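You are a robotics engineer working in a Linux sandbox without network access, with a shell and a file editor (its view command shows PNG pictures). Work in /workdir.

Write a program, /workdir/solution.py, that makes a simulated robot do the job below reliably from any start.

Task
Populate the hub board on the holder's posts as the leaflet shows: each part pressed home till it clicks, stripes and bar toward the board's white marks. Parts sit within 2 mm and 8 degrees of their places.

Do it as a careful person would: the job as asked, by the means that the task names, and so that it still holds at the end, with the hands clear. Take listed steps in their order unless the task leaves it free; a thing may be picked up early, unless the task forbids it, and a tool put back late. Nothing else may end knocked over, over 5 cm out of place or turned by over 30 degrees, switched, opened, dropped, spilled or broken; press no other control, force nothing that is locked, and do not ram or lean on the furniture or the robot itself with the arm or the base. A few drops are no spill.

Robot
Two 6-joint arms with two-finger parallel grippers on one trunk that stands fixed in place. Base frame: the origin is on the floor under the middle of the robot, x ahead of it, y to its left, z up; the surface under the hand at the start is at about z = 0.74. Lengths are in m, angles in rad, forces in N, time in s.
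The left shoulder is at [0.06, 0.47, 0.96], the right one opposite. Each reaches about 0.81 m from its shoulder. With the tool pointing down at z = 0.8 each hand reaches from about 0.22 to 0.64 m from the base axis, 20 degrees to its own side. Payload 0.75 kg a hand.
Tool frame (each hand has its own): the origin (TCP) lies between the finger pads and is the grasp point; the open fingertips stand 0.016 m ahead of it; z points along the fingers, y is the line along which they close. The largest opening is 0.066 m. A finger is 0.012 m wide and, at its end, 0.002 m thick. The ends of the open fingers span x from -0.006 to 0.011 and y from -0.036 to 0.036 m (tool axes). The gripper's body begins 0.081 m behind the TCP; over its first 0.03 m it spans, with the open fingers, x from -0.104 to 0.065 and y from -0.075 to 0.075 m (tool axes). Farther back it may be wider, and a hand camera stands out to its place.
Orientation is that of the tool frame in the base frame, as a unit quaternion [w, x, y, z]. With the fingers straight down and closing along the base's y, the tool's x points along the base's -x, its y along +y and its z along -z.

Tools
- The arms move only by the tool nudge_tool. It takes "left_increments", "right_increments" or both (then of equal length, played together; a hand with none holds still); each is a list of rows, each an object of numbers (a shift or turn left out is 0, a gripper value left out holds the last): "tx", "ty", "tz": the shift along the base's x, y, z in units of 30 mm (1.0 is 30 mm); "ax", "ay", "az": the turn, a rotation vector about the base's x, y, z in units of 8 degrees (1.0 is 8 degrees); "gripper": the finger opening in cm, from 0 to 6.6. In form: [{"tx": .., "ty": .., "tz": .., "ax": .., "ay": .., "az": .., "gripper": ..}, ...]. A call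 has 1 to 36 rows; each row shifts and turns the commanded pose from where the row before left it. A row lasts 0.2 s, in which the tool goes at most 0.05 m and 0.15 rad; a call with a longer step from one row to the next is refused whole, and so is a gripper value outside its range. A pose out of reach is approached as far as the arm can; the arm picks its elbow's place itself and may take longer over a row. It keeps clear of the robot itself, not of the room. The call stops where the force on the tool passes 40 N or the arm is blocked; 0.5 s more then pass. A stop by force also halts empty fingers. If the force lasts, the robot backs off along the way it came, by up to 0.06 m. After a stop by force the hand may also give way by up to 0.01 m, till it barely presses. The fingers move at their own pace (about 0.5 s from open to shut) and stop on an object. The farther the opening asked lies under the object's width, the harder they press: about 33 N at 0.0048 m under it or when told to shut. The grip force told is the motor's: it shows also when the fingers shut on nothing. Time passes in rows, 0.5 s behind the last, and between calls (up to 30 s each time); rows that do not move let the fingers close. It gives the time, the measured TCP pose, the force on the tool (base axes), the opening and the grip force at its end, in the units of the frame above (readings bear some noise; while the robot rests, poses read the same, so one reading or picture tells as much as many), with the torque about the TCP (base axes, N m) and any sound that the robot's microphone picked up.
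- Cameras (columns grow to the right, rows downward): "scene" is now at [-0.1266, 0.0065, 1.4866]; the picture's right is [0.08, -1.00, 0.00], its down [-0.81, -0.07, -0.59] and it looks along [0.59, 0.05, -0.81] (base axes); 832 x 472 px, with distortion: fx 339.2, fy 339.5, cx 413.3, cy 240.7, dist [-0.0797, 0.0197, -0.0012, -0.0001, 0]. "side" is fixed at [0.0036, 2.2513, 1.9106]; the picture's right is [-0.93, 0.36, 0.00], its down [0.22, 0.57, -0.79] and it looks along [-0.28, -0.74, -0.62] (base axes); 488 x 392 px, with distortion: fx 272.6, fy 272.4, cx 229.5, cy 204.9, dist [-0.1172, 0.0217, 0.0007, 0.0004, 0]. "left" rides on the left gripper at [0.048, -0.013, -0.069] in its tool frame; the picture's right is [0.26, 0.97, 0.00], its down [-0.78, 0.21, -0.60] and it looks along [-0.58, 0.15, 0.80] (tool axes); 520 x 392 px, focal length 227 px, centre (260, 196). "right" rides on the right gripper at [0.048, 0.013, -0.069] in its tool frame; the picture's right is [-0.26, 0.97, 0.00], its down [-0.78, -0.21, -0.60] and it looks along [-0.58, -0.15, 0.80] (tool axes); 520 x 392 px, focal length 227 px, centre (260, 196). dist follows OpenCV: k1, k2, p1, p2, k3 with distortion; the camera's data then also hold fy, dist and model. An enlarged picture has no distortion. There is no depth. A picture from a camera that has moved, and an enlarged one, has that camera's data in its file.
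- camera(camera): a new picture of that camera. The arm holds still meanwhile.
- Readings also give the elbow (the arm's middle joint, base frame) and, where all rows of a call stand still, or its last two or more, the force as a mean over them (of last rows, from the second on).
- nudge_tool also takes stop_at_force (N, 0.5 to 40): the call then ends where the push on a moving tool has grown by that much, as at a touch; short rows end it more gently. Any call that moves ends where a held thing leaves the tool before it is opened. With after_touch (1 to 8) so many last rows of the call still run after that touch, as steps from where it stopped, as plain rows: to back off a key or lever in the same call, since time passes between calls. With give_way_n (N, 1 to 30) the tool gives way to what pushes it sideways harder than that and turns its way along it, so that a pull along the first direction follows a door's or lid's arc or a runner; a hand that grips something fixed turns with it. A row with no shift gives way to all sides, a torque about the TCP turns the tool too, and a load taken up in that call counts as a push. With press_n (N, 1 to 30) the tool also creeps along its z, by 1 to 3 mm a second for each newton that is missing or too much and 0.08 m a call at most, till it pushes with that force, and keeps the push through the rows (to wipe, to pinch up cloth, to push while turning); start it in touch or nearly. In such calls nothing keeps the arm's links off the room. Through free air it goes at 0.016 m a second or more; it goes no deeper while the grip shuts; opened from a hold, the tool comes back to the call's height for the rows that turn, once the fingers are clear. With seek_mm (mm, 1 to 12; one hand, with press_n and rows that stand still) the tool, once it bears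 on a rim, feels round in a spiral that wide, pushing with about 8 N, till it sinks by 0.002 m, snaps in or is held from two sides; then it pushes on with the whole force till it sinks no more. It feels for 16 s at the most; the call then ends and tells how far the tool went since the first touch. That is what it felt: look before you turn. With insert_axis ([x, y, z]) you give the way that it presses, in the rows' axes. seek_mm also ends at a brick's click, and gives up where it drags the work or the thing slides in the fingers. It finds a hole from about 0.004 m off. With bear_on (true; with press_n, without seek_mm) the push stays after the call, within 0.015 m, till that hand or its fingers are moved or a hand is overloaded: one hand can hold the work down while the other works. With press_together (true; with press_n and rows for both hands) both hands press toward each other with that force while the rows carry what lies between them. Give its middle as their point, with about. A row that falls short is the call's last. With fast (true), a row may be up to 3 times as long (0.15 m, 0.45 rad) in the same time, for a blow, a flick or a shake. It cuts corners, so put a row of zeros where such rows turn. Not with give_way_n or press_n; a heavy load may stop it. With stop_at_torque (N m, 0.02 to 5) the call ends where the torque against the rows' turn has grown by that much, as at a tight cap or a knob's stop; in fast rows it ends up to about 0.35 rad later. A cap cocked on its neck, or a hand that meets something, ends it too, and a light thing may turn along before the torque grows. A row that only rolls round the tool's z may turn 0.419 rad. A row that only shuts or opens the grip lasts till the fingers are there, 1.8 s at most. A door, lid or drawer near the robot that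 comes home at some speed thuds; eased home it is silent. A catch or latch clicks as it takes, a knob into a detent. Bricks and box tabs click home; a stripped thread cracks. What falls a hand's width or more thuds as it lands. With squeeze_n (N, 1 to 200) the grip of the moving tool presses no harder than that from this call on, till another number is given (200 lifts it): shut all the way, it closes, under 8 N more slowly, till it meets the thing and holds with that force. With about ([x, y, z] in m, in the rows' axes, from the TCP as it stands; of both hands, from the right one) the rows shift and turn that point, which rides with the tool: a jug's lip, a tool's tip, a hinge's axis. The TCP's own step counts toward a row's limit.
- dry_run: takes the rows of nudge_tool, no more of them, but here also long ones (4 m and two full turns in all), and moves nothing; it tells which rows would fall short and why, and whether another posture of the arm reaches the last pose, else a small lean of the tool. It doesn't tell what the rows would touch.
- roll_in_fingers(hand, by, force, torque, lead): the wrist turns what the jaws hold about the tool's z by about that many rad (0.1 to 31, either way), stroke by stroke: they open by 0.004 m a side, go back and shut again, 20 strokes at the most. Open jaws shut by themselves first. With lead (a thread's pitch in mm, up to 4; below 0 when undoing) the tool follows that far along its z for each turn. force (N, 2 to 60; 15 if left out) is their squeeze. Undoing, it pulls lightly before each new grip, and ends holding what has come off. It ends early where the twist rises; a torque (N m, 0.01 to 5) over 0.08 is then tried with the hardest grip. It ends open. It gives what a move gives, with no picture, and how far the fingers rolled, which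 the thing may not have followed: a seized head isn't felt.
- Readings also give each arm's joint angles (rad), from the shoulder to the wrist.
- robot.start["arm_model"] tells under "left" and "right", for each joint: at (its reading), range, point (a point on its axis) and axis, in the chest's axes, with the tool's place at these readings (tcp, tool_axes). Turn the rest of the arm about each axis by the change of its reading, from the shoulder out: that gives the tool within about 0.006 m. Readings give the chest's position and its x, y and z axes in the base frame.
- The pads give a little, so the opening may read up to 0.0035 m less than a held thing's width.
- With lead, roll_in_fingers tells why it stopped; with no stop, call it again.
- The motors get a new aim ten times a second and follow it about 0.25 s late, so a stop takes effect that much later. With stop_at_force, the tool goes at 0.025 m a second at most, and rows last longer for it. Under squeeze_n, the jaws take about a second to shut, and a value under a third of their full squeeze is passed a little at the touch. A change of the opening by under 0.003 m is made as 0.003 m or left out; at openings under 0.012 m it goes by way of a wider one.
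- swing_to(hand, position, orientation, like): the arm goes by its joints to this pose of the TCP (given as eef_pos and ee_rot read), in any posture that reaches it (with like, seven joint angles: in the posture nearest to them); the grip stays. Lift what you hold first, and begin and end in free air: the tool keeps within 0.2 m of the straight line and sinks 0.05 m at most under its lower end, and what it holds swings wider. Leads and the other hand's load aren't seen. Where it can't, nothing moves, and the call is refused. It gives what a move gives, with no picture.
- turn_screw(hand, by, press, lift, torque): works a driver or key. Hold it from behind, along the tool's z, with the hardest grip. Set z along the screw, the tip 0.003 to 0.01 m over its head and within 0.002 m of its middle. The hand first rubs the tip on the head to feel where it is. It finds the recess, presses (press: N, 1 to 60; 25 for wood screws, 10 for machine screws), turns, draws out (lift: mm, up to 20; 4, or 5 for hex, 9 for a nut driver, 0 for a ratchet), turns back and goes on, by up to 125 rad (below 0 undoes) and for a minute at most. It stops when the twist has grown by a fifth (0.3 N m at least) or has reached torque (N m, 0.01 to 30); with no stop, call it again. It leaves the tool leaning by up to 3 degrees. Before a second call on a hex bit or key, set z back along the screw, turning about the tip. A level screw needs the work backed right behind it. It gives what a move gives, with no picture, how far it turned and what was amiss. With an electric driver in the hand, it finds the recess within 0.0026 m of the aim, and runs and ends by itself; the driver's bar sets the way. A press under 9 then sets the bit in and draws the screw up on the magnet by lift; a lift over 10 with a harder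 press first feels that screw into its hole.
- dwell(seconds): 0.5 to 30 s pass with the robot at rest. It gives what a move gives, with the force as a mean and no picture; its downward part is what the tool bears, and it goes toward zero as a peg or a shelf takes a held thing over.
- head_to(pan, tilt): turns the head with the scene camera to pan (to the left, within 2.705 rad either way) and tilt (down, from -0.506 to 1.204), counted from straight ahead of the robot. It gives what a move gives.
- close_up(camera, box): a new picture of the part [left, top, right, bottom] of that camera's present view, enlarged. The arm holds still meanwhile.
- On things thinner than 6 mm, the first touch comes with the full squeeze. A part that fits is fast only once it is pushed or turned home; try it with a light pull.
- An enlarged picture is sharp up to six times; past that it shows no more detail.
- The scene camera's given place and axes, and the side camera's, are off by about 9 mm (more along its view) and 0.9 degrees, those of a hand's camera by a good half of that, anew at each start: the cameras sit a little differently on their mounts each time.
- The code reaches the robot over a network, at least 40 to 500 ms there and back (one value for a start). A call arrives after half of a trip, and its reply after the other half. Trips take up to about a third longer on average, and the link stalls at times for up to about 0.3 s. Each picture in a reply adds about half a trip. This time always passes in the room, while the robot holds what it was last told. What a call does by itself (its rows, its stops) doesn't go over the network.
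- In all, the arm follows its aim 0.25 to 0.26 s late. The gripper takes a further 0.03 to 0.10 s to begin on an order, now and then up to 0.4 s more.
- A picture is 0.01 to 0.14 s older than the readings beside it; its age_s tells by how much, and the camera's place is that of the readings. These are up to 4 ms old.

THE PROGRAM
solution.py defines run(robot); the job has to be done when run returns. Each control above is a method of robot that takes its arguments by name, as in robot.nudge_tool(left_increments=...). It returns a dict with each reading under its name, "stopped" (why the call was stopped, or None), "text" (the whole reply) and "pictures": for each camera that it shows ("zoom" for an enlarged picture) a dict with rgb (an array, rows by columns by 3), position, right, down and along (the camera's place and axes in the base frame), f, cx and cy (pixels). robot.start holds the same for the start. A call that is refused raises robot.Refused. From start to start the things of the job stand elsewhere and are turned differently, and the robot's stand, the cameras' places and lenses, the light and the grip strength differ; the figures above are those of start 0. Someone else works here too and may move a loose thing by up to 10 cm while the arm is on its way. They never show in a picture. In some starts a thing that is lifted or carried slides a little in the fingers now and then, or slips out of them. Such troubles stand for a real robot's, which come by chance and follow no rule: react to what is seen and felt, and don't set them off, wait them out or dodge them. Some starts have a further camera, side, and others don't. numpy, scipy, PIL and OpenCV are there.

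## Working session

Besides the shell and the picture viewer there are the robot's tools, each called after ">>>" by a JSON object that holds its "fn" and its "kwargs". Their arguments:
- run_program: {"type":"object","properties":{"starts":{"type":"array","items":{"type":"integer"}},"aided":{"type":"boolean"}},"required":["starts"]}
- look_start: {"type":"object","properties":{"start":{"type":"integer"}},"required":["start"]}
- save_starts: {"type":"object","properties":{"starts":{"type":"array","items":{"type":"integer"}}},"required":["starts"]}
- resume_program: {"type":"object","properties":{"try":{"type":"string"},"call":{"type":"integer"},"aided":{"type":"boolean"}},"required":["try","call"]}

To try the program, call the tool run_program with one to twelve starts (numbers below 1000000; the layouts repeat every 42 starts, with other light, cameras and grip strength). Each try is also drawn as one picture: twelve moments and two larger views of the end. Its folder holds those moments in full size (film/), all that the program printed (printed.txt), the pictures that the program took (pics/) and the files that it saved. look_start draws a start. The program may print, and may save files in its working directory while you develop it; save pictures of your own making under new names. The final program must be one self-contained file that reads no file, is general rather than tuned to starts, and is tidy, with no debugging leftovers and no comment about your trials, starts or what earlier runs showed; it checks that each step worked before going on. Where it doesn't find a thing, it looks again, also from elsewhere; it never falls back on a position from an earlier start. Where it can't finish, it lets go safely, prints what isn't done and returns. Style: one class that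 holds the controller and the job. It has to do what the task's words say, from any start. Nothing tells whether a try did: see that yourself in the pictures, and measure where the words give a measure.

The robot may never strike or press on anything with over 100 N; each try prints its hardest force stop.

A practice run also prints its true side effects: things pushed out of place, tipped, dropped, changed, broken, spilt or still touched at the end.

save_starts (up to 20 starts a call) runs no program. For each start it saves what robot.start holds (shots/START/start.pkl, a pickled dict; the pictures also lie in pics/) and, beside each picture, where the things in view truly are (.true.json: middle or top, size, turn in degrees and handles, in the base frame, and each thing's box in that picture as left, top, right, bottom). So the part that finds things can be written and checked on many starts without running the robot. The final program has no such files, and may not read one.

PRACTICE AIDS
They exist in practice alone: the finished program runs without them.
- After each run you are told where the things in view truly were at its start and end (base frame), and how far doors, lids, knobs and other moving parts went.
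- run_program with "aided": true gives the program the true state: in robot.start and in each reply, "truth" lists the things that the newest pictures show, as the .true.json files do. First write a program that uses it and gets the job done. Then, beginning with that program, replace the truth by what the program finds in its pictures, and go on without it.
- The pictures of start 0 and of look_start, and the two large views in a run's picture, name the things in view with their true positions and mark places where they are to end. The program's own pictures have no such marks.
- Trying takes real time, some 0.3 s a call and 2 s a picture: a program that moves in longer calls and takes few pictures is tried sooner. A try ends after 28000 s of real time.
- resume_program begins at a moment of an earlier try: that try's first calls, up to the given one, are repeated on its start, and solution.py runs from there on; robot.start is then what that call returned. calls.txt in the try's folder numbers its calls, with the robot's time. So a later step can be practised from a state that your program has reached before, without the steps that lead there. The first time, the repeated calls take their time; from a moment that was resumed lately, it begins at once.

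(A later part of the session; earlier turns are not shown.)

```bash
cd /workdir && wc -l src/* && cat src/e_job.py
```

```text
   289 src/a_geom.py
   258 src/b_kit.py
   380 src/c_vision.py
   198 src/d_plan.py
   437 src/e_job.py
   239 src/f_find.py
   413 src/g_parts.py
  2214 total


# ---------------------------------------------------------------- the job

PARK = {hand: backward(hand, frame(-EZ, -EX, [280, 370 * SIDE[hand], 960])) for hand in HANDS}
ROW_KEYS, ROW_UNITS = ('tx', 'ty', 'tz', 'ax', 'ay', 'az'), np.repeat([30, np.radians(8)], 3)
LEAST_STEP = np.array([2, 5, 3, 3, 3, 3]) * 1e-3
PLATE_TOPS = {'left foam': FOAM_TOP, 'right foam': FOAM_TOP, 'board on risers': BOARD_ON_RISERS}
PLATE_SIZES = {'mat': MAT_SIZE, 'left foam': FOAM_SIZE, 'right foam': FOAM_SIZE, 'holder': HOLDER_SIZE, 'board': BOARD_SIZE}
KIT_PLACES = {name: shift([*FOAM_PLACE.get(name, BOARD_START), top - MAT_TOP]) for name, top in PLATE_TOPS.items()}
SURVEY_SIZE, SURVEY_ROWS, LEAFLET_FOOT = (860, 480), (-200, 215), 190
HANDOVER_COST, RELAY_COST = 3., 10.
STANDOFF, TAP_DEPTH = 60., 4.5
GENTLE, FIRM = 10., 200.


def doubt(turns, shifts, axes=np.eye(4)):
    """A covariance from the spreads of the turns about, and the shifts along, some axes."""
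    R = np.kron(np.eye(2), axes[:3, :3])
    return R * np.r_[turns * np.ones(3), shifts * np.ones(3)] ** 2 @ R.T


class HubAssembler:
    """Controls both arms and does the job. A step that goes wrong raises RuntimeError and is tried anew."""

    def __init__(self, robot):
        self.robot, self.random = robot, np.random.default_rng(1)
        self.arms = {hand: Record(calibration=np.zeros(18), fingers=np.eye(4), part=None, squeeze=FIRM) for hand in HANDS}
        self.plates, self.loose, self.clutter, self.blanks, self.losses, self.filled = {}, [], [], [], [], ()
        self.margin, self.snaps, self.setbacks = 30, 0, 0
        self.read(robot.start)
        for hand in HANDS:
            self.forget_command(hand)
        self.map_room()

    # ------------------------------------------------------------ readings and kinematics

    def read(self, reply):
        self.reply = reply
        self.snaps += 'snap' in str(reply.get('heard'))
        for hand, arm in self.arms.items():
            rotation = Rotation.from_quat(np.roll(reply[f'{hand}_ee_rot'], -1)).as_matrix()
            T = pose(rotation, 1000 * np.array(reply[f'{hand}_eef_pos']))
            arm.q = sharpen(hand, np.delete(reply[f'{hand}_joint angles'], 2), 3e-4, T, 6e-4)
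            arm.gap, arm.force = 1000 * reply[f'{hand}_finger_gap'], np.array(reply[f'{hand}_force'])

    def tool(self, hand, q=None):
        """The true pose of the tool."""
        arm = self.arms[hand]
        offsets, stand, _ = corrections(hand, arm.calibration)
        return stand @ forward(hand, (arm.q if q is None else q) + offsets) @ arm.fingers

    def solve(self, hand, T):
        """The joint readings at which the tool truly has this pose."""
        arm = self.arms[hand]
        offsets, stand, _ = corrections(hand, arm.calibration)
        return backward(hand, inverse(stand) @ T @ inverse(arm.fingers)) - offsets

    def mount(self, hand):
        arm = self.arms[hand]
        return inverse(arm.fingers) @ corrections(hand, arm.calibration)[2]

    def apart(self, hand, q, other_q=None, first=0):
        """The distance from the other arm at these joint angles."""
        other_q = self.arms[OTHER[hand]].q if other_q is None else other_q
        return gap_between(*(arm_balls(h, joints + self.arms[h].calibration[:6], first)
                             for h, joints in ((hand, q), (OTHER[hand], other_q))))

    # ------------------------------------------------------------ motion

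    def forget_command(self, hand):
        arm = self.arms[hand]
        arm.aim, arm.command, arm.bias = arm.q, commanded(hand, arm.q)[:3, 3], ORIGIN

    def send(self, hand, aims=(), gap=None, rest=0):
        """Command an arm through these joint angles, then let some rows pass."""
        arm = self.arms[hand]
        aims = np.vstack([arm.aim, *aims])
        T = shift(arm.bias) @ commanded(hand, aims)
        T[0, :3, 3] = arm.command
        rows = []
        for step in np.c_[np.diff(T[:, :3, 3], axis=0), twist(T[1:] @ inverse(T[:-1]))]:
            count = 1 + int(max(norm(step[:3]) / 49, norm(step[3:]) / .147))
            rows += [dict(zip(ROW_KEYS, (step / count / ROW_UNITS).tolist())) for _ in range(count)]
        rows += [{} for _ in range(rest)]
        if gap is not None:
            rows[0]['gripper'] = float(np.clip(gap, 0, 66)) / 10
        for first in range(0, len(rows), 36):
            self.read(self.robot.nudge_tool(**{f'{hand}_increments': rows[first:first + 36]}, squeeze_n=arm.squeeze))
            if self.reply['stopped'] or 'out of reach' in self.reply['text']:
                self.forget_command(hand)
                raise RuntimeError(f"the {hand} arm fell short: {self.reply['stopped'] or 'out of reach'}")
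        arm.aim, arm.command = aims[-1], T[-1, :3, 3]

    def follow(self, hand, legs, pace=36., gap=None, free=True):
        """Move along paths of joint angles, aiming beyond each joint by what its friction holds it back.

        A move that ends in free air teaches the arm's bias.
        """
        arm = self.arms[hand]
        q, slack, aims = arm.q, np.clip(arm.aim - arm.q, -SLACK, SLACK), []
        for step in np.vstack([eased(hand, np.array(leg), pace) for leg in legs]):
            q, slack = step, np.clip(slack + 12 * (step - q), -SLACK, SLACK)
            aims.append(q + slack)
        self.send(hand, aims, gap)
        if free:
            miss = forward(hand, q)[:3, 3] - forward(hand, arm.q)[:3, 3]
            arm.aim, arm.bias = arm.q + slack, arm.bias + miss * np.interp(norm(miss), (1.2, 3.5, 8, 20), (.4, .8, .8, .3))

    def straight(self, hand, start, end):
        """Joint angles along the straight way of the fingertips between two poses."""
        t = np.linspace(0, 1, 9)[:, None]
        a, b = apply(start, TIP), apply(end, TIP)
        return self.solve(hand, shift(t * (b - a)) @ about(turn(t * twist(end @ inverse(start))), a) @ start)

    def withdraw(self, hand, way):
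        """Leave a tight place along a straight way, slowly at first."""
        T = self.tool(hand)
        poses = [T, shift(5 * unit(way)) @ T, shift(way) @ T]
        self.follow(hand, [self.straight(hand, a, b) for a, b in zip(poses, poses[1:])], 9.)

    def come_in(self, hand, T, way, free=True):
        """Back off and come in to a pose along a way, so that friction acts on each joint as it did before."""
        q, back = self.solve(hand, shift([ORIGIN, -way]) @ T)
        back = q - np.where(q < back, -1, 1) * np.maximum(np.abs(q - back), LEAST_STEP)
        self.follow(hand, [[self.arms[hand].q, back], [back, q]], 6., free=free)

    def settle(self, hand, T, way, tolerance):
        """Come in to a pose until the fingertips are there within the tolerance."""
        for attempt in range(9):
            self.come_in(hand, T, way)
            if norm((apply(T, TIP) - apply(self.tool(hand), TIP)) * [1, 1, 1.4]) < tolerance * (1 + .12 * attempt):
                return
        raise RuntimeError(f'the {hand} hand does not get to its place')

    def grip(self, hand, gap):
        """Move the fingers, with the arm's pull against its own friction taken off."""
        self.send(hand, [self.arms[hand].q], gap, rest=3 if self.arms[hand].squeeze == FIRM else 6)

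    def lowest(self, hand, q):
        return apply(self.tool(hand, q), OUTLINE)[..., 2].min(-1) - self.margin

    def route(self, hand, start, goal):
        """Legs that lead up, across and down to the goal, clear of the room and of the other arm; or None."""
        up, down = (self.straight(hand, T, shift(max(SAFE_HEIGHT - self.lowest(hand, q), 0) * EZ) @ T)
                    for q, T in ((start, self.tool(hand, start)), (goal, self.tool(hand, goal))))
        up[0], down[0] = start, goal
        t = np.linspace(0, 1, 41)
        for hump in (0, 60, 140):
            swing = np.linspace(up[-1], down[-1], len(t))
            for _ in range(5):
                lack = np.maximum(SAFE_HEIGHT + hump * np.sin(np.pi * t) - self.lowest(hand, swing),
                                  np.minimum(130 * np.sin(np.pi * t), 30) - over_platform(hand, swing))
                swing[1:-1, 1] -= np.maximum(lack[1:-1], 0) / 550
            legs = [up, swing, down[::-1]]
            if (self.apart(hand, np.vstack(legs)).min() >= min(8 + self.margin, self.apart(hand, start) - 2)
                    and headroom(self.reliefs[12], self.tool(hand, swing[3:-3]), BODY_SKIN).min() > 0):
                return [leg for leg in legs if np.abs(leg[-1] - leg[0]).max() > 1e-3] or [swing]
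        return None

    def way_to(self, hand, goal):
        """A route to the goal, if need be by way of the parking place; or None."""
        legs = self.route(hand, self.arms[hand].q, goal)
        if legs is None:
            first, second = self.route(hand, self.arms[hand].q, PARK[hand]), self.route(hand, PARK[hand], goal)
            legs = first and second and first + second
        return legs

    def travel(self, hand, goal, gap=None):
        """Go to these joint angles; the other arm, if empty, is parked when it is in the way."""
        legs = self.route(hand, self.arms[hand].q, goal)
        if legs is None:
            if self.arms[OTHER[hand]].part is None:
                self.park(OTHER[hand])
            legs = self.way_to(hand, goal)
        if legs is None:
            raise RuntimeError(f'no way for the {hand} arm')
        self.follow(hand, legs, gap=gap)

    def park(self, hand):
        q = self.arms[hand].q
        if np.abs(q - PARK[hand]).max() > .1:
            legs = self.route(hand, q, PARK[hand])
            if legs is None:
                T = self.tool(hand)
                back = self.straight(hand, T, shift(40 * EZ - 50 * T[:3, 2]) @ T)
                legs = [back] + (self.route(hand, back[-1], PARK[hand]) or [[back[-1], PARK[hand]]])
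            self.follow(hand, legs)

    def park_both(self):
        for hand in sorted(HANDS, key=lambda hand: -SIDE[hand] * self.tool(hand)[1, 3]):
            self.park(hand)

    # ------------------------------------------------------------ the room

    def standing(self, without=None):
        """The kinds and poses of the parts that lie about or sit on the board."""
        return ([(part.kind, part.pose) for part in self.loose if part is not without]
                + [(seat[0], self.plates['board'] @ seat_pose(seat)) for seat in self.filled])

    def map_room(self, without=None):
        """Draw the ground, and reliefs with margins of some mm, from all that is known to be on the table."""
        ground = np.full(RELIEF_SIZE, TABLE, np.float32)
        for name, size in PLATE_SIZES.items():
            if name in self.plates:
                raise_relief(ground, footprint(self.plates[name], size), self.plates[name][2, 3])
        relief, things = ground.copy(), [(points, TABLE + 70) for points in self.clutter]
        if 'mat' in self.plates:
            mat = self.plates['mat']
            foot = max([LEAFLET_FOOT] + [apply(inverse(mat) @ part.pose, hull_points(part.kind))[:, 1].max() + 14
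                                         for part in self.loose])
            things += [(footprint(mat @ shift([0, foot + 100 + step, 0]), (520, 200)), 790 + 2.5 * step)
                       for step in range(0, 130, 20)]
            things += [(footprint(mat @ shift([*place, 0]), RISER_SIZE), BOARD_ON_RISERS - 1) for place in RISER_PLACES]
        if 'board' in self.plates:
            board = self.plates['board']
            things += [(footprint(self.plates['holder'] @ shift(post), (5, 5)), BOARD_ON_POSTS + 4) for post in POSTS]
            things += [(footprint(board @ shift([x, y, 0]), (2 * a, 2 * b)), board[2, 3] + top)
                       for x, y, _, top, a, b in board_model().solids if without != 'headers']
        for kind, T in self.standing(without):
            points = apply(T, hull_points(kind))
            things.append((points, points[:, 2].max() + 1.5))
        for points, height in things:
            raise_relief(relief, points, height)
        self.ground, self.reliefs = ground, {margin: widened(relief, margin) for margin in (0, 1, 2, 3, 12)}

    def rate(self, hand, holds, T, clearance=TIP_CLEARANCE):
        """The holds that a hand can have of a thing at the poses T, with their costs and the fingers' travel."""
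        tools = T @ inverse(holds.hold)
        holds = with_cost(holds, strain(hand, self.solve(hand, tools)) + 1.5 * (1 + tools[:, 2, 2]), tool=tools)
        cost, travel = np.full(len(holds.cost), np.inf), np.zeros(len(holds.cost))
        for width in np.unique(holds.width):
            live = np.flatnonzero(holds.width == width)
            for opening, margin, price in FINGER_ROOM:
                room = headroom(self.reliefs[margin], holds.tool[live], finger_skin(width - 1, opening + 1)) - clearance
                live, room = live[room > 0], room[room > 0]
                cost[live], travel[live] = price + np.maximum(1 - room / 1.3, 0), opening
        holds = with_cost(holds, cost, travel=travel)
        room = headroom(self.reliefs[12], holds.tool, BODY_SKIN)
        return with_cost(holds, np.where(room > 2, 2.5 * np.maximum(1 - room / 20, 0) ** 2, np.inf))

    def cheapest(self, cost, count=1, variety=0.):
        """Indices of the lowest costs; chance has a say for variety, and more so after setbacks."""
        order = np.argsort(cost + self.random.random(len(cost)) * (variety + .7 * min(self.setbacks, 5)))[:count]
        return order[cost[order] < np.inf]

    # ------------------------------------------------------------ pictures

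    def picture(self, camera, point=None, span=None):
        """A picture, enlarged so that it spans some mm round a point if one is given."""
        if point is None:
            data = self.robot.camera(camera=camera)['pictures'][camera]
        else:
            lens = self.head if camera == 'scene' else self.lens(camera)
            extent = span * lens.K[0, 0] / max(apply(inverse(lens.camera), point)[2], 1) / lens.size[1]
            half = lens.size / 2 * np.clip(extent, 1 / 6, 1)
            centre = np.clip(project(lens, point), half, lens.size - half)
            data = self.robot.close_up(camera=camera, box=np.r_[centre - half, centre + half].tolist())['pictures']['zoom']
        picture = Record(
            rgb=data['rgb'], size=np.array(data['rgb'].shape[1::-1]), screens=[],
            K=np.array([[data['f'], 0, data['cx'] - .5], [0, data['f'], data['cy'] - .5], [0, 0, 1]]),
            camera=frame(data['along'], data['right'], 1000 * np.array(data['position'])))
        if camera in HANDS:
            arm = self.arms[camera]
            arm.q = picture.q = sharpen(camera, arm.q, 2e-3, picture.camera @ inverse(CAMERA[camera]), 1e-4)
            picture.camera, picture.screens = self.lens(camera).camera, self.screens(HANDS)
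        return picture

    def lens(self, hand):
        return Record(camera=self.tool(hand) @ self.mount(hand), size=PICTURE,
                      K=np.array([[FOCAL, 0, PICTURE[0] / 2], [0, FOCAL, PICTURE[1] / 2], [0, 0, 1]]))

    def screens(self, hands):
        return [solid for hand in hands for solid in placed(self.tool(hand), finger_solids(self.arms[hand].gap))]

    def vantages(self, hand, point, distances, elevations):
        """Joint angles and camera places, the present ones if they do, from which a hand sees a point."""
        azimuth, elevation, distance, roll = grid(np.arange(24) * np.pi / 12, elevations, distances, np.arange(8) * np.pi / 4)
        way = direction(azimuth, elevation)
        eyes = point + distance[:, None] * way
        tools = frame(-way, direction(azimuth + np.pi / 2), eyes) @ spin(EZ, roll) @ spin(EX, -.4) @ inverse(self.mount(hand))
        q = self.solve(hand, tools)
        keep = np.flatnonzero(strain(hand, q) < 2)
        keep = keep[(headroom(self.reliefs[12], tools[keep], OUTLINE) > 8) & (self.lowest(hand, q[keep]) > SAFE_HEIGHT - 25)]
        q, eyes, lens = q[keep], eyes[keep], self.lens(hand)
        way = lens.camera[:3, 3] - point
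        if ((np.abs(project(lens, point) - (260, 90)) < (150, 45)).all() and way @ lens.camera[:3, 2] < 0
                and .7 * min(distances) < norm(way) < 1.15 * max(distances) and unit(way)[2] > np.sin(min(elevations))):
            q, eyes = np.vstack([q, self.arms[hand].q]), np.vstack([eyes, point + way])
        return q, eyes

    def effort(self, hand, q):
        travel = np.abs((q - self.arms[hand].q) * [2, 2, 2, 1, 1, 1]).max(1)
        return .5 * travel + .4 * (travel > 0) + strain(hand, q)

    def blocked(self, eyes, points):
        """Whether things on the table hide each of the points from each eye."""
        rays = unit(eyes[:, None] - points)[:, :, None] * np.arange(12, 70, 2.)[:, None] + points[:, None]
        return (rays[..., 2] < height_at(self.reliefs[0], rays) - 1.5).any(-1)

    def look(self, point, span, earlier=(), distances=(140, 200), elevations=(.75, 1., 1.3), marks=None):
        """A picture of a point by the handiest empty hand, from another side than the earlier pictures.

        The marks are places that should not be hidden.
        """
        choices, marks = [], point + 2 * np.eye(3) if marks is None else marks
        for hand in HANDS:
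            if self.arms[hand].part is None:
                q, eyes = self.vantages(hand, point, distances, elevations)
                hidden, crowded = self.blocked(eyes, marks), self.apart(hand, q) < 15
                cost = self.effort(hand, q) + norm(eyes - point) / 150 + 2 * crowded
                if self.arms[OTHER[hand]].part is not None:
                    screens = self.screens([OTHER[hand]]) + placed(self.tool(OTHER[hand]), BODY_SOLIDS)
                    hidden |= np.transpose([behind_screens(screens, mark, eyes, -.5) for mark in marks])
                    cost[crowded] = np.inf
                for picture in earlier:
                    cost += 12 * np.maximum(unit(eyes - point) @ unit(picture.camera[:3, 3] - point) - .68, 0)
                cost += 6 * hidden.mean(1)
                choices += [(cost[i], hand, q[i]) for i in self.cheapest(cost, 12)]
        for _, hand, q in sorted(choices, key=lambda choice: choice[0]):
            arm, other = self.arms[hand], self.arms[OTHER[hand]]
            if np.any(q != arm.q) or arm.gap < 60:
                if other.part is not None and self.way_to(hand, q) is None:
                    continue
                self.travel(hand, q, 66)
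            ray = np.linspace(self.lens(hand).camera[:3, 3], point, 12), np.linspace(0, 12, 12)
            if other.part is None and gap_between(arm_balls(OTHER[hand], other.q), ray) < 0:
                self.park(OTHER[hand])
            return self.picture(hand, point, span)
        raise RuntimeError('a place cannot be looked at')

    def overview(self):
        """An enlarged picture of the table from the head, with both hands out of the way."""
        self.park_both()
        self.read(self.robot.head_to(pan=0., tilt=.85))
        self.head = self.picture('scene')
        mat = self.plates.get('mat', shift([450, 0, MAT_TOP]) @ spin(EZ, -np.pi / 2))
        picture = self.picture('scene', mat[:3, 3], 490 if 'mat' in self.plates else 560)
        corners = find_corners(picture, 'mat', MAT_SIZE, mat)
        if corners is not None and 'mat' in self.plates:
            picture.camera = camera_by_corners(picture, corners, footprint(mat, MAT_SIZE))
        elif corners is not None:
            self.plates['mat'] = plate_pose(corners)
        return picture

    # ------------------------------------------------------------ calibration

    def calibrate(self):
        """Find the kit, and the errors of both arms and their cameras."""
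        self.plates, self.margin, sights = {}, 30, []
        self.overview()
        if 'mat' not in self.plates:
            raise RuntimeError('the mat is not in sight')
        self.plates.update({name: self.plates['mat'] @ place for name, place in KIT_PLACES.items()})
        self.map_room()
        for hand in HANDS:
            self.sight_plates(hand, sights)
            self.park(hand)
            self.fit_fingers(hand)
        left, right = (self.plates[name] @ inverse(KIT_PLACES[name]) for name in FOAM_PLACE)
        self.plates['mat'] = frame(EZ, left[:3, 0] + right[:3, 0], np.r_[(left + right)[:2, 3] / 2, MAT_TOP])
        self.plates['holder'] = self.plates['mat'] @ shift([*HOLDER_PLACE, HOLDER_TOP - MAT_TOP])
        self.plates['board'], self.margin = self.plates['board on risers'], 0
        self.map_room()
        return True

    def sight_information(self, hand, q, point):
        """What a sight of a plate at this point tells about the calibration, for each of these postures."""
        steps = np.vstack([np.zeros(18), np.diag(CALIBRATION_SPREAD) / 100])
        seen = inverse(camera_pose(hand, q[:, None], self.arms[hand].calibration + steps)) @ shift(point)
        J = 100 * np.concatenate([(seen[:, 1:, :3, 3] - seen[:, :1, :3, 3]) / .3,
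                                  twist(inverse(seen[:, :1]) @ seen[:, 1:]) / .003], -1)
        return J @ J.transpose(0, 2, 1)

    def sight_plates(self, hand, sights, count=12):
        """Look at the plates' holes from the postures that tell most about the arm's errors."""
        known, misses = np.eye(18), dict.fromkeys(PLATE_TOPS, 0)
        while sum(sight.hand == hand for sight in sights) < count:
            if sum(misses.values()) > count:
                raise RuntimeError(f'the {hand} camera does not make out the holes')
            choices = []
            for name in PLATE_TOPS:
                point = self.plates[name][:3, 3]
                q = self.vantages(hand, point, (170, 230), (.7, 1., 1.35))[0][:-1:3]
                if len(q):
                    information = self.sight_information(hand, q, point)
                    gain = np.linalg.slogdet(known + information)[1] - .8 * self.effort(hand, q) - 3 * misses[name]
                    choices.append((gain.max(), name, q[gain.argmax()], information[gain.argmax()]))
            _, name, q, information = max(choices, key=lambda choice: choice[0])
            self.travel(hand, q, 66)
            picture = self.picture(hand, self.plates[name][:3, 3], 150)
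            found = find_holes(picture, HOLES[name], self.plates[name])
            if found:
                sights.append(Record(hand=hand, name=name, q=picture.q, seen=inverse(found.camera) @ shift(found.centre),
                                     centre=found.centre))
                known = known + information
                self.fit_calibration(sights)
            else:
                known, misses[name] = known + information / 50, misses[name] + 1

    def fit_calibration(self, sights):
        """Fit both arms' errors and the plates' places to all sights."""
        names = list(PLATE_TOPS)
        rough = self.plates['mat'] @ np.array(list(KIT_PLACES.values()))
        spread = np.r_[CALIBRATION_SPREAD, CALIBRATION_SPREAD, np.tile([25, 25, .2, .05], len(names))]

        def plates(x):
            x = x[36:].reshape(-1, 4)
            return rough @ shift(x[:, :3]) @ spin(EZ, x[:, 3])

        def misfit(scaled):
            x, errors = scaled * spread, [scaled / 3]
            for i, hand in enumerate(HANDS):
                own = [sight for sight in sights if sight.hand == hand]
                if own:
                    seen = camera_pose(hand, np.array([s.q for s in own]), x[18 * i:18 * i + 18]) @ [s.seen for s in own]
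                    D = inverse(plates(x)[[names.index(s.name) for s in own]] @ shift([s.centre for s in own])) @ seen
                    errors += [D[:, :3, 3].ravel() / .9, twist(D).ravel() / .009]
            return np.concatenate(errors)

        start = least_squares(misfit, np.zeros(len(spread)), max_nfev=3).x
        x = least_squares(misfit, start, loss='soft_l1', max_nfev=8).x * spread
        self.plates.update(zip(names, plates(x)))
        for i, hand in enumerate(HANDS):
            self.arms[hand].calibration = x[18 * i:18 * i + 18]

    def fit_fingers(self, hand):
        """Find where exactly a hand's camera sees its own fingertips."""
        arm = self.arms[hand]
        for gap in (24, 12):
            self.grip(hand, gap)
            picture = self.picture(hand, apply(self.tool(hand), TIP), 34)
            picture.screens, T = self.screens([hand]), self.tool(hand)
            view, model = view_of(picture, apply(T, TIP), 22, .02), finger_model(arm.gap)
            fit = refine(model, T[None], [view], doubt=doubt(.003, [.6, .6, .03], view.camera))[0]
            if fit.share > .3:
                arm.fingers = arm.fingers @ inverse(T) @ fit.pose
```

```bash
cd /workdir && cat src/f_find.py
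```

```text
    # ------------------------------------------------------------ finding the parts

    def missing(self):
        """The kinds of the parts that are neither on the board, nor in a hand, nor known to lie about."""
        known = self.loose + [arm.part for arm in self.arms.values() if arm.part is not None]
        return Counter(seat[0] for seat in SEATS if seat not in self.filled) - Counter(part.kind for part in known)

    def spots(self, picture, plane, size):
        """Places on the table, each with its strength, where a picture shows something that stands out."""
        odd = odd_spots(picture, plane, size)
        row, column = np.nonzero((odd == cv2.dilate(odd, np.ones((15, 15)))) & (odd > .06))
        points = apply(plane, np.c_[column - size[0] / 2, row - size[1] / 2, 0 * row])
        pixels, eye = project(picture, points), picture.camera[:3, 3]
        for _ in range(2):
            points = on_plane(picture, pixels, height_at(self.ground, points)[:, None] + 4)
        depth, board = apply(inverse(self.plates['mat']), points)[:, 1], self.plates['board']
        on_board = np.abs(apply(inverse(board), on_plane(picture, pixels, board[2, 3])))
        posts = np.vstack([apply(self.plates['holder'], POSTS + z * EZ) for z in (0, 12)]), np.full(8, 11)
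        rays = np.linspace(points, eye + .2 * (points - eye), 80, axis=1), np.zeros(80)
        hiding = [posts] + [arm_balls(hand, self.arms[hand].q) for hand in HANDS if not picture.screens]
        keep = ((depth > SURVEY_ROWS[0]) & (depth < SURVEY_ROWS[1]) & ~behind_screens(picture.screens, eye, points, -6)
                & ((on_board[:, :2] > np.array(BOARD_SIZE) / 2 + 3).any(1) | bool(picture.screens))
                & np.all([gap_between(rays, balls) > 0 for balls in hiding]
                         + [~within(outline[:, :2], points[:, :2], 8) for outline in self.clutter], 0))
        ledge = np.ptp(height_at(self.ground, points[:, None] + 7 * direction(np.arange(8) * np.pi / 4)), axis=1) > 1
        strength = odd[row, column] - .08 * ledge - .08 * (depth > LEAFLET_FOOT)
        return [Record(point=point, strength=value) for point, value in zip(points[keep], strength[keep])]

    def rested(self, kind, T):
        """The pose of a loose part, set level and on the ground where it nearly is."""
        tilt = levelling(kind, T)
        if norm(tilt) < .06:
            T = about(turn(tilt), middle_of(kind, T)) @ T
        points = apply(T, hull_points(kind))
        clearance = (points[:, 2] - height_at(self.ground, points)).min()
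        return shift(-clearance * EZ * (abs(clearance) < 1.6)) @ T

    def fresh_views(self, pictures, point, known):
        """Views of a point, without the edges of known parts."""
        views = [view_of(picture, point, 26, .6) for picture in pictures]
        for view, (kind, T) in product(views, known):
            if norm(middle_of(kind, T) - point) < 45:
                view.strength *= ~within(in_view(view, apply(T, hull_points(kind))), view.points, .7)
        return views

    def busiest(self, views, point):
        """The spot near a point where the views show the most edges."""
        offsets = np.stack(grid(*[np.arange(-16, 17, 2)] * 2, [0]), -1)
        points = np.c_[(point + offsets)[:, :2], height_at(self.ground, point + offsets) + 4]
        busy = np.min([busyness(view, points) for view in views], 0) * (1 - (norm(offsets) / 32) ** 2)
        return Record(point=points[busy.argmax()], strength=busy.max() / 200)

    def examine(self, point, kinds):
        """The part of one of these kinds that lies at a point, or None; and a spot beside it that may be another."""
        pictures = [self.look(point, 58)]
        pictures.append(self.look(point, 58, pictures))
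        views = self.fresh_views(pictures, point, self.standing())
        part, spot = identify(views, point, kinds, False), self.busiest(views, point)
        if part.share < .56 and (part.share > .38 or spot.strength > .12):
            point = middle_of(part.kind, part.pose) if part.share > .47 else spot.point
            pictures.append(self.look(point, 54, pictures))
            closer = identify(self.fresh_views(pictures, point, self.standing()), point, kinds, True)
            part = max(part, closer, key=lambda fit: fit.score)
        if part.share < .5:
            return None, None
        part.pose = self.rested(part.kind, part.pose)
        return part, self.busiest(self.fresh_views(pictures, point, self.standing() + [(part.kind, part.pose)]), point)

    def examine_spots(self, spots, wanted):
        """Examine spots, the likeliest first, for as long as parts of the wanted kinds are missing."""
        last = self.plates['mat'][:3, 3]
        while self.missing().keys() & wanted:
            known = np.reshape([middle_of(*part) for part in self.standing()], (-1, 3))
            spots = [spot for spot in spots if (norm(known - spot.point) > 12).all()]
            if not spots:
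                return
            blanks = np.reshape(self.blanks, (-1, 3))
            spots.sort(key=lambda spot: min(spot.strength, .25) - norm(spot.point - last) / 8000
                       - .15 * (norm(blanks - spot.point) < 8).sum())
            last = spots.pop().point
            part, beside = self.examine(last, list(PARTS))
            if part and self.missing()[part.kind] and (norm(known - middle_of(part.kind, part.pose)) > 7).all():
                self.loose.append(part)
                self.map_room()
                spots += [beside] if beside.strength > .14 else []
            else:
                self.blanks.append(last)

    def survey(self, wanted, faintest):
        """Look from the head for missing parts of the wanted kinds."""
        if not self.missing().keys() & wanted:
            return True
        picture, mat = self.overview(), self.plates['mat']
        self.clutter = find_clutter(picture, mat, (1100, 440))
        self.map_room()
        spots = self.spots(picture, mat @ shift(4 * EZ), SURVEY_SIZE)
        self.examine_spots([spot for spot in spots if spot.strength > faintest], wanted)
        return True

    def comb(self, points, wanted):
        """Look with the hands round some points of the table for missing parts of the wanted kinds."""
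        for point in points:
            if self.missing().keys() & wanted:
                place = pose(self.plates['mat'][:3, :3], np.r_[point[:2], height_at(self.ground, point) + 4])
                picture = self.look(place[:3, 3], 170, distances=(210, 250), elevations=(1., 1.3))
                self.examine_spots([spot for spot in self.spots(picture, place, (170, 170)) if spot.strength > .12], wanted)

    def search_for(self, kind):
        """Look for lost parts where they were last seen, then from the head, and all over for one that is needed now."""
        while self.losses:
            lost, point = self.losses.pop()
            self.comb([point], {lost})
            if self.missing()[lost]:
                self.survey({lost}, .12)
        if not any(part.kind == kind for part in self.loose):
            self.survey({kind}, .07)
        if not any(part.kind == kind for part in self.loose):
            v, u = grid((35, 165, -135, -50), np.arange(-330, 331, 110))
            self.comb(apply(self.plates['mat'], np.c_[u, v, 0 * u]), {kind})

    # ------------------------------------------------------------ the board

    def find_plate(self, name, colour, size):
        """Look from the head for a plate that is not where it was."""
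        corners = find_corners(self.overview(), colour, size, self.plates[name])
        if corners is not None:
            self.plates[name] = plate_pose(corners)
            self.map_room()

    def sight_holder(self):
        pictures = []
        for _ in range(4):
            holder = self.plates['holder']
            pictures.append(self.look(holder[:3, 3], 210, pictures[-1:], (220, 260), (1., 1.3)))
            fit = track(holder_model(), holder, [view_of(pictures[-1], holder[:3, 3], 115, .01)], 14,
                        doubt([.001, .001, .05], [8, 8, .1]), EZ)
            if fit.share > .5:
                self.plates['holder'] = frame(EZ, fit.pose[:3, 0], np.r_[fit.pose[:2, 3], HOLDER_TOP])
                return self.plates['holder']
            self.find_plate('holder', 'black', HOLDER_SIZE)
        raise RuntimeError('the holder is not in sight')

    def sight_board(self, board):
        """The pose of the empty board, from its holes; None if it is not near the given pose."""
        pictures, marks = [], apply(board, HOLES['board'][::6] + 2 * EZ)
        for _ in range(2):
            pictures.append(self.look(board[:3, 3], 160, pictures, (180, 230), marks=marks))
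            found = find_holes(pictures[-1], HOLES['board'], board)
            if found:
                return pictures[-1].camera @ inverse(found.camera)
        return None

    def board_home(self):
        return self.plates['holder'] @ shift((BOARD_ON_POSTS - HOLDER_TOP) * EZ)

    def mount_board(self):
        """Take the next step toward having the board on the posts; true once it is seen to sit there."""
        if self.carrier():
            self.lower_board(self.carrier())
            return False
        board = self.sight_board(self.plates['board'])
        if board is None:
            self.find_plate('board', 'yellow', BOARD_SIZE)
            return False
        self.plates['board'] = board
        self.map_room()
        self.sight_holder()
        if norm(apply(board, POSTS) - apply(self.board_home(), POSTS)).max() > 2.6:
            self.take_board(board)
            return False
        self.plates['board'] = frame(EZ, board[:3, 0], np.r_[board[:2, 3], BOARD_ON_POSTS])
        self.map_room()
        return True

    def take_board(self, board):
        """Lift the board by its headers, for the posts or else for a place on the risers that both hands reach."""
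        between = self.plates['board on risers'] @ shift([20, -28, 0])
        goals = [(self.board_home(), 0)] + [(between, 3.5)] * bool(norm(between[:3, 3] - board[:3, 3]) > 15)
        self.map_room('headers')
        choices = [(hand, goal, self.rate(hand, self.rate(hand, with_cost(board_holds(), price), goal), board))
                   for hand, (goal, price) in product(HANDS, goals)]
        self.map_room()
        hand, goal, holds = min(choices, key=lambda choice: choice[2].cost.min(initial=np.inf))
        if not len(holds.cost):
            raise RuntimeError('the board is out of reach')
        best, headers = subset(holds, self.cheapest(holds.cost)[0]), apply(board, np.r_[CHIP_SEAT, 0])
        self.travel(hand, self.solve(hand, shift(35 * EZ) @ best.tool), 34)
        fit = track(board_model(), board, [view_of(self.picture(hand, headers, 80), headers, 40, .02)], 5,
                    doubt([.002, .002, .02], [3, 3, .2]), EZ)
        if fit.share < .25:
            raise RuntimeError('the board is not where it was')
        self.close_on(hand, fit.pose @ inverse(best.hold), best.width, best.travel, -14 * EZ)
        self.arms[hand].part = Record(kind='board', hold=inverse(self.tool(hand)) @ fit.pose, goal=goal)
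        self.withdraw(hand, 28 * EZ)

    def lower_board(self, hand):
        """Carry the board over its goal, line it up while the other hand watches, and let it down."""
        part, home = self.arms[hand].part, self.arms[hand].part.goal
        self.follow(hand, [self.straight(hand, self.tool(hand), shift(26 * EZ) @ home @ inverse(part.hold))], 15.)
        self.plates['board'] = hover = shift(12 * EZ) @ home
        self.map_room()
        for _ in range(4):
            self.settle(hand, hover @ inverse(part.hold), -10 * EZ, 1.5)
            expected = self.tool(hand) @ part.hold
            board = self.sight_board(expected)
            if board is not None:
                part.hold = inverse(self.tool(hand)) @ board
                if norm(apply(board, POSTS) - apply(expected, POSTS)).max() < 1.6:
                    break
        self.settle(hand, shift(7.5 * EZ) @ home @ inverse(part.hold), -8 * EZ, .8)
        self.come_in(hand, shift(-1.5 * EZ) @ home @ inverse(part.hold), -9 * EZ, free=False)
        self.plates['board'] = home
        self.let_go(hand, 9, 35 * EZ)
        self.park(hand)

    # ------------------------------------------------------------ gripping

    def carrier(self):
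        """The hand that holds something, if any."""
        return next((hand for hand in HANDS if self.arms[hand].part is not None), None)

    def close_on(self, hand, T, width, travel, way, tolerance=2.2, squeeze=FIRM):
        """Bring the fingers round a thing of some width, along a way, and shut them on it."""
        arm = self.arms[hand]
        self.follow(hand, [self.straight(hand, self.tool(hand), shift(-1.6 * way) @ T)], 12., width + travel)
        self.settle(hand, shift(-way) @ T, .6 * way, 1.3)
        self.settle(hand, T, way, .9)
        arm.squeeze = squeeze
        self.grip(hand, 0)
        if arm.gap < 1.5 or abs(arm.gap + 1 - width) > tolerance:
            self.let_go(hand, max(width + travel - arm.gap, 4), -3 * way)
            raise RuntimeError(f'the {hand} fingers missed')

    def let_go(self, hand, travel, way):
        arm = self.arms[hand]
        self.grip(hand, arm.gap + 1 + travel)
        arm.part, arm.squeeze = None, FIRM
        self.withdraw(hand, way)
```

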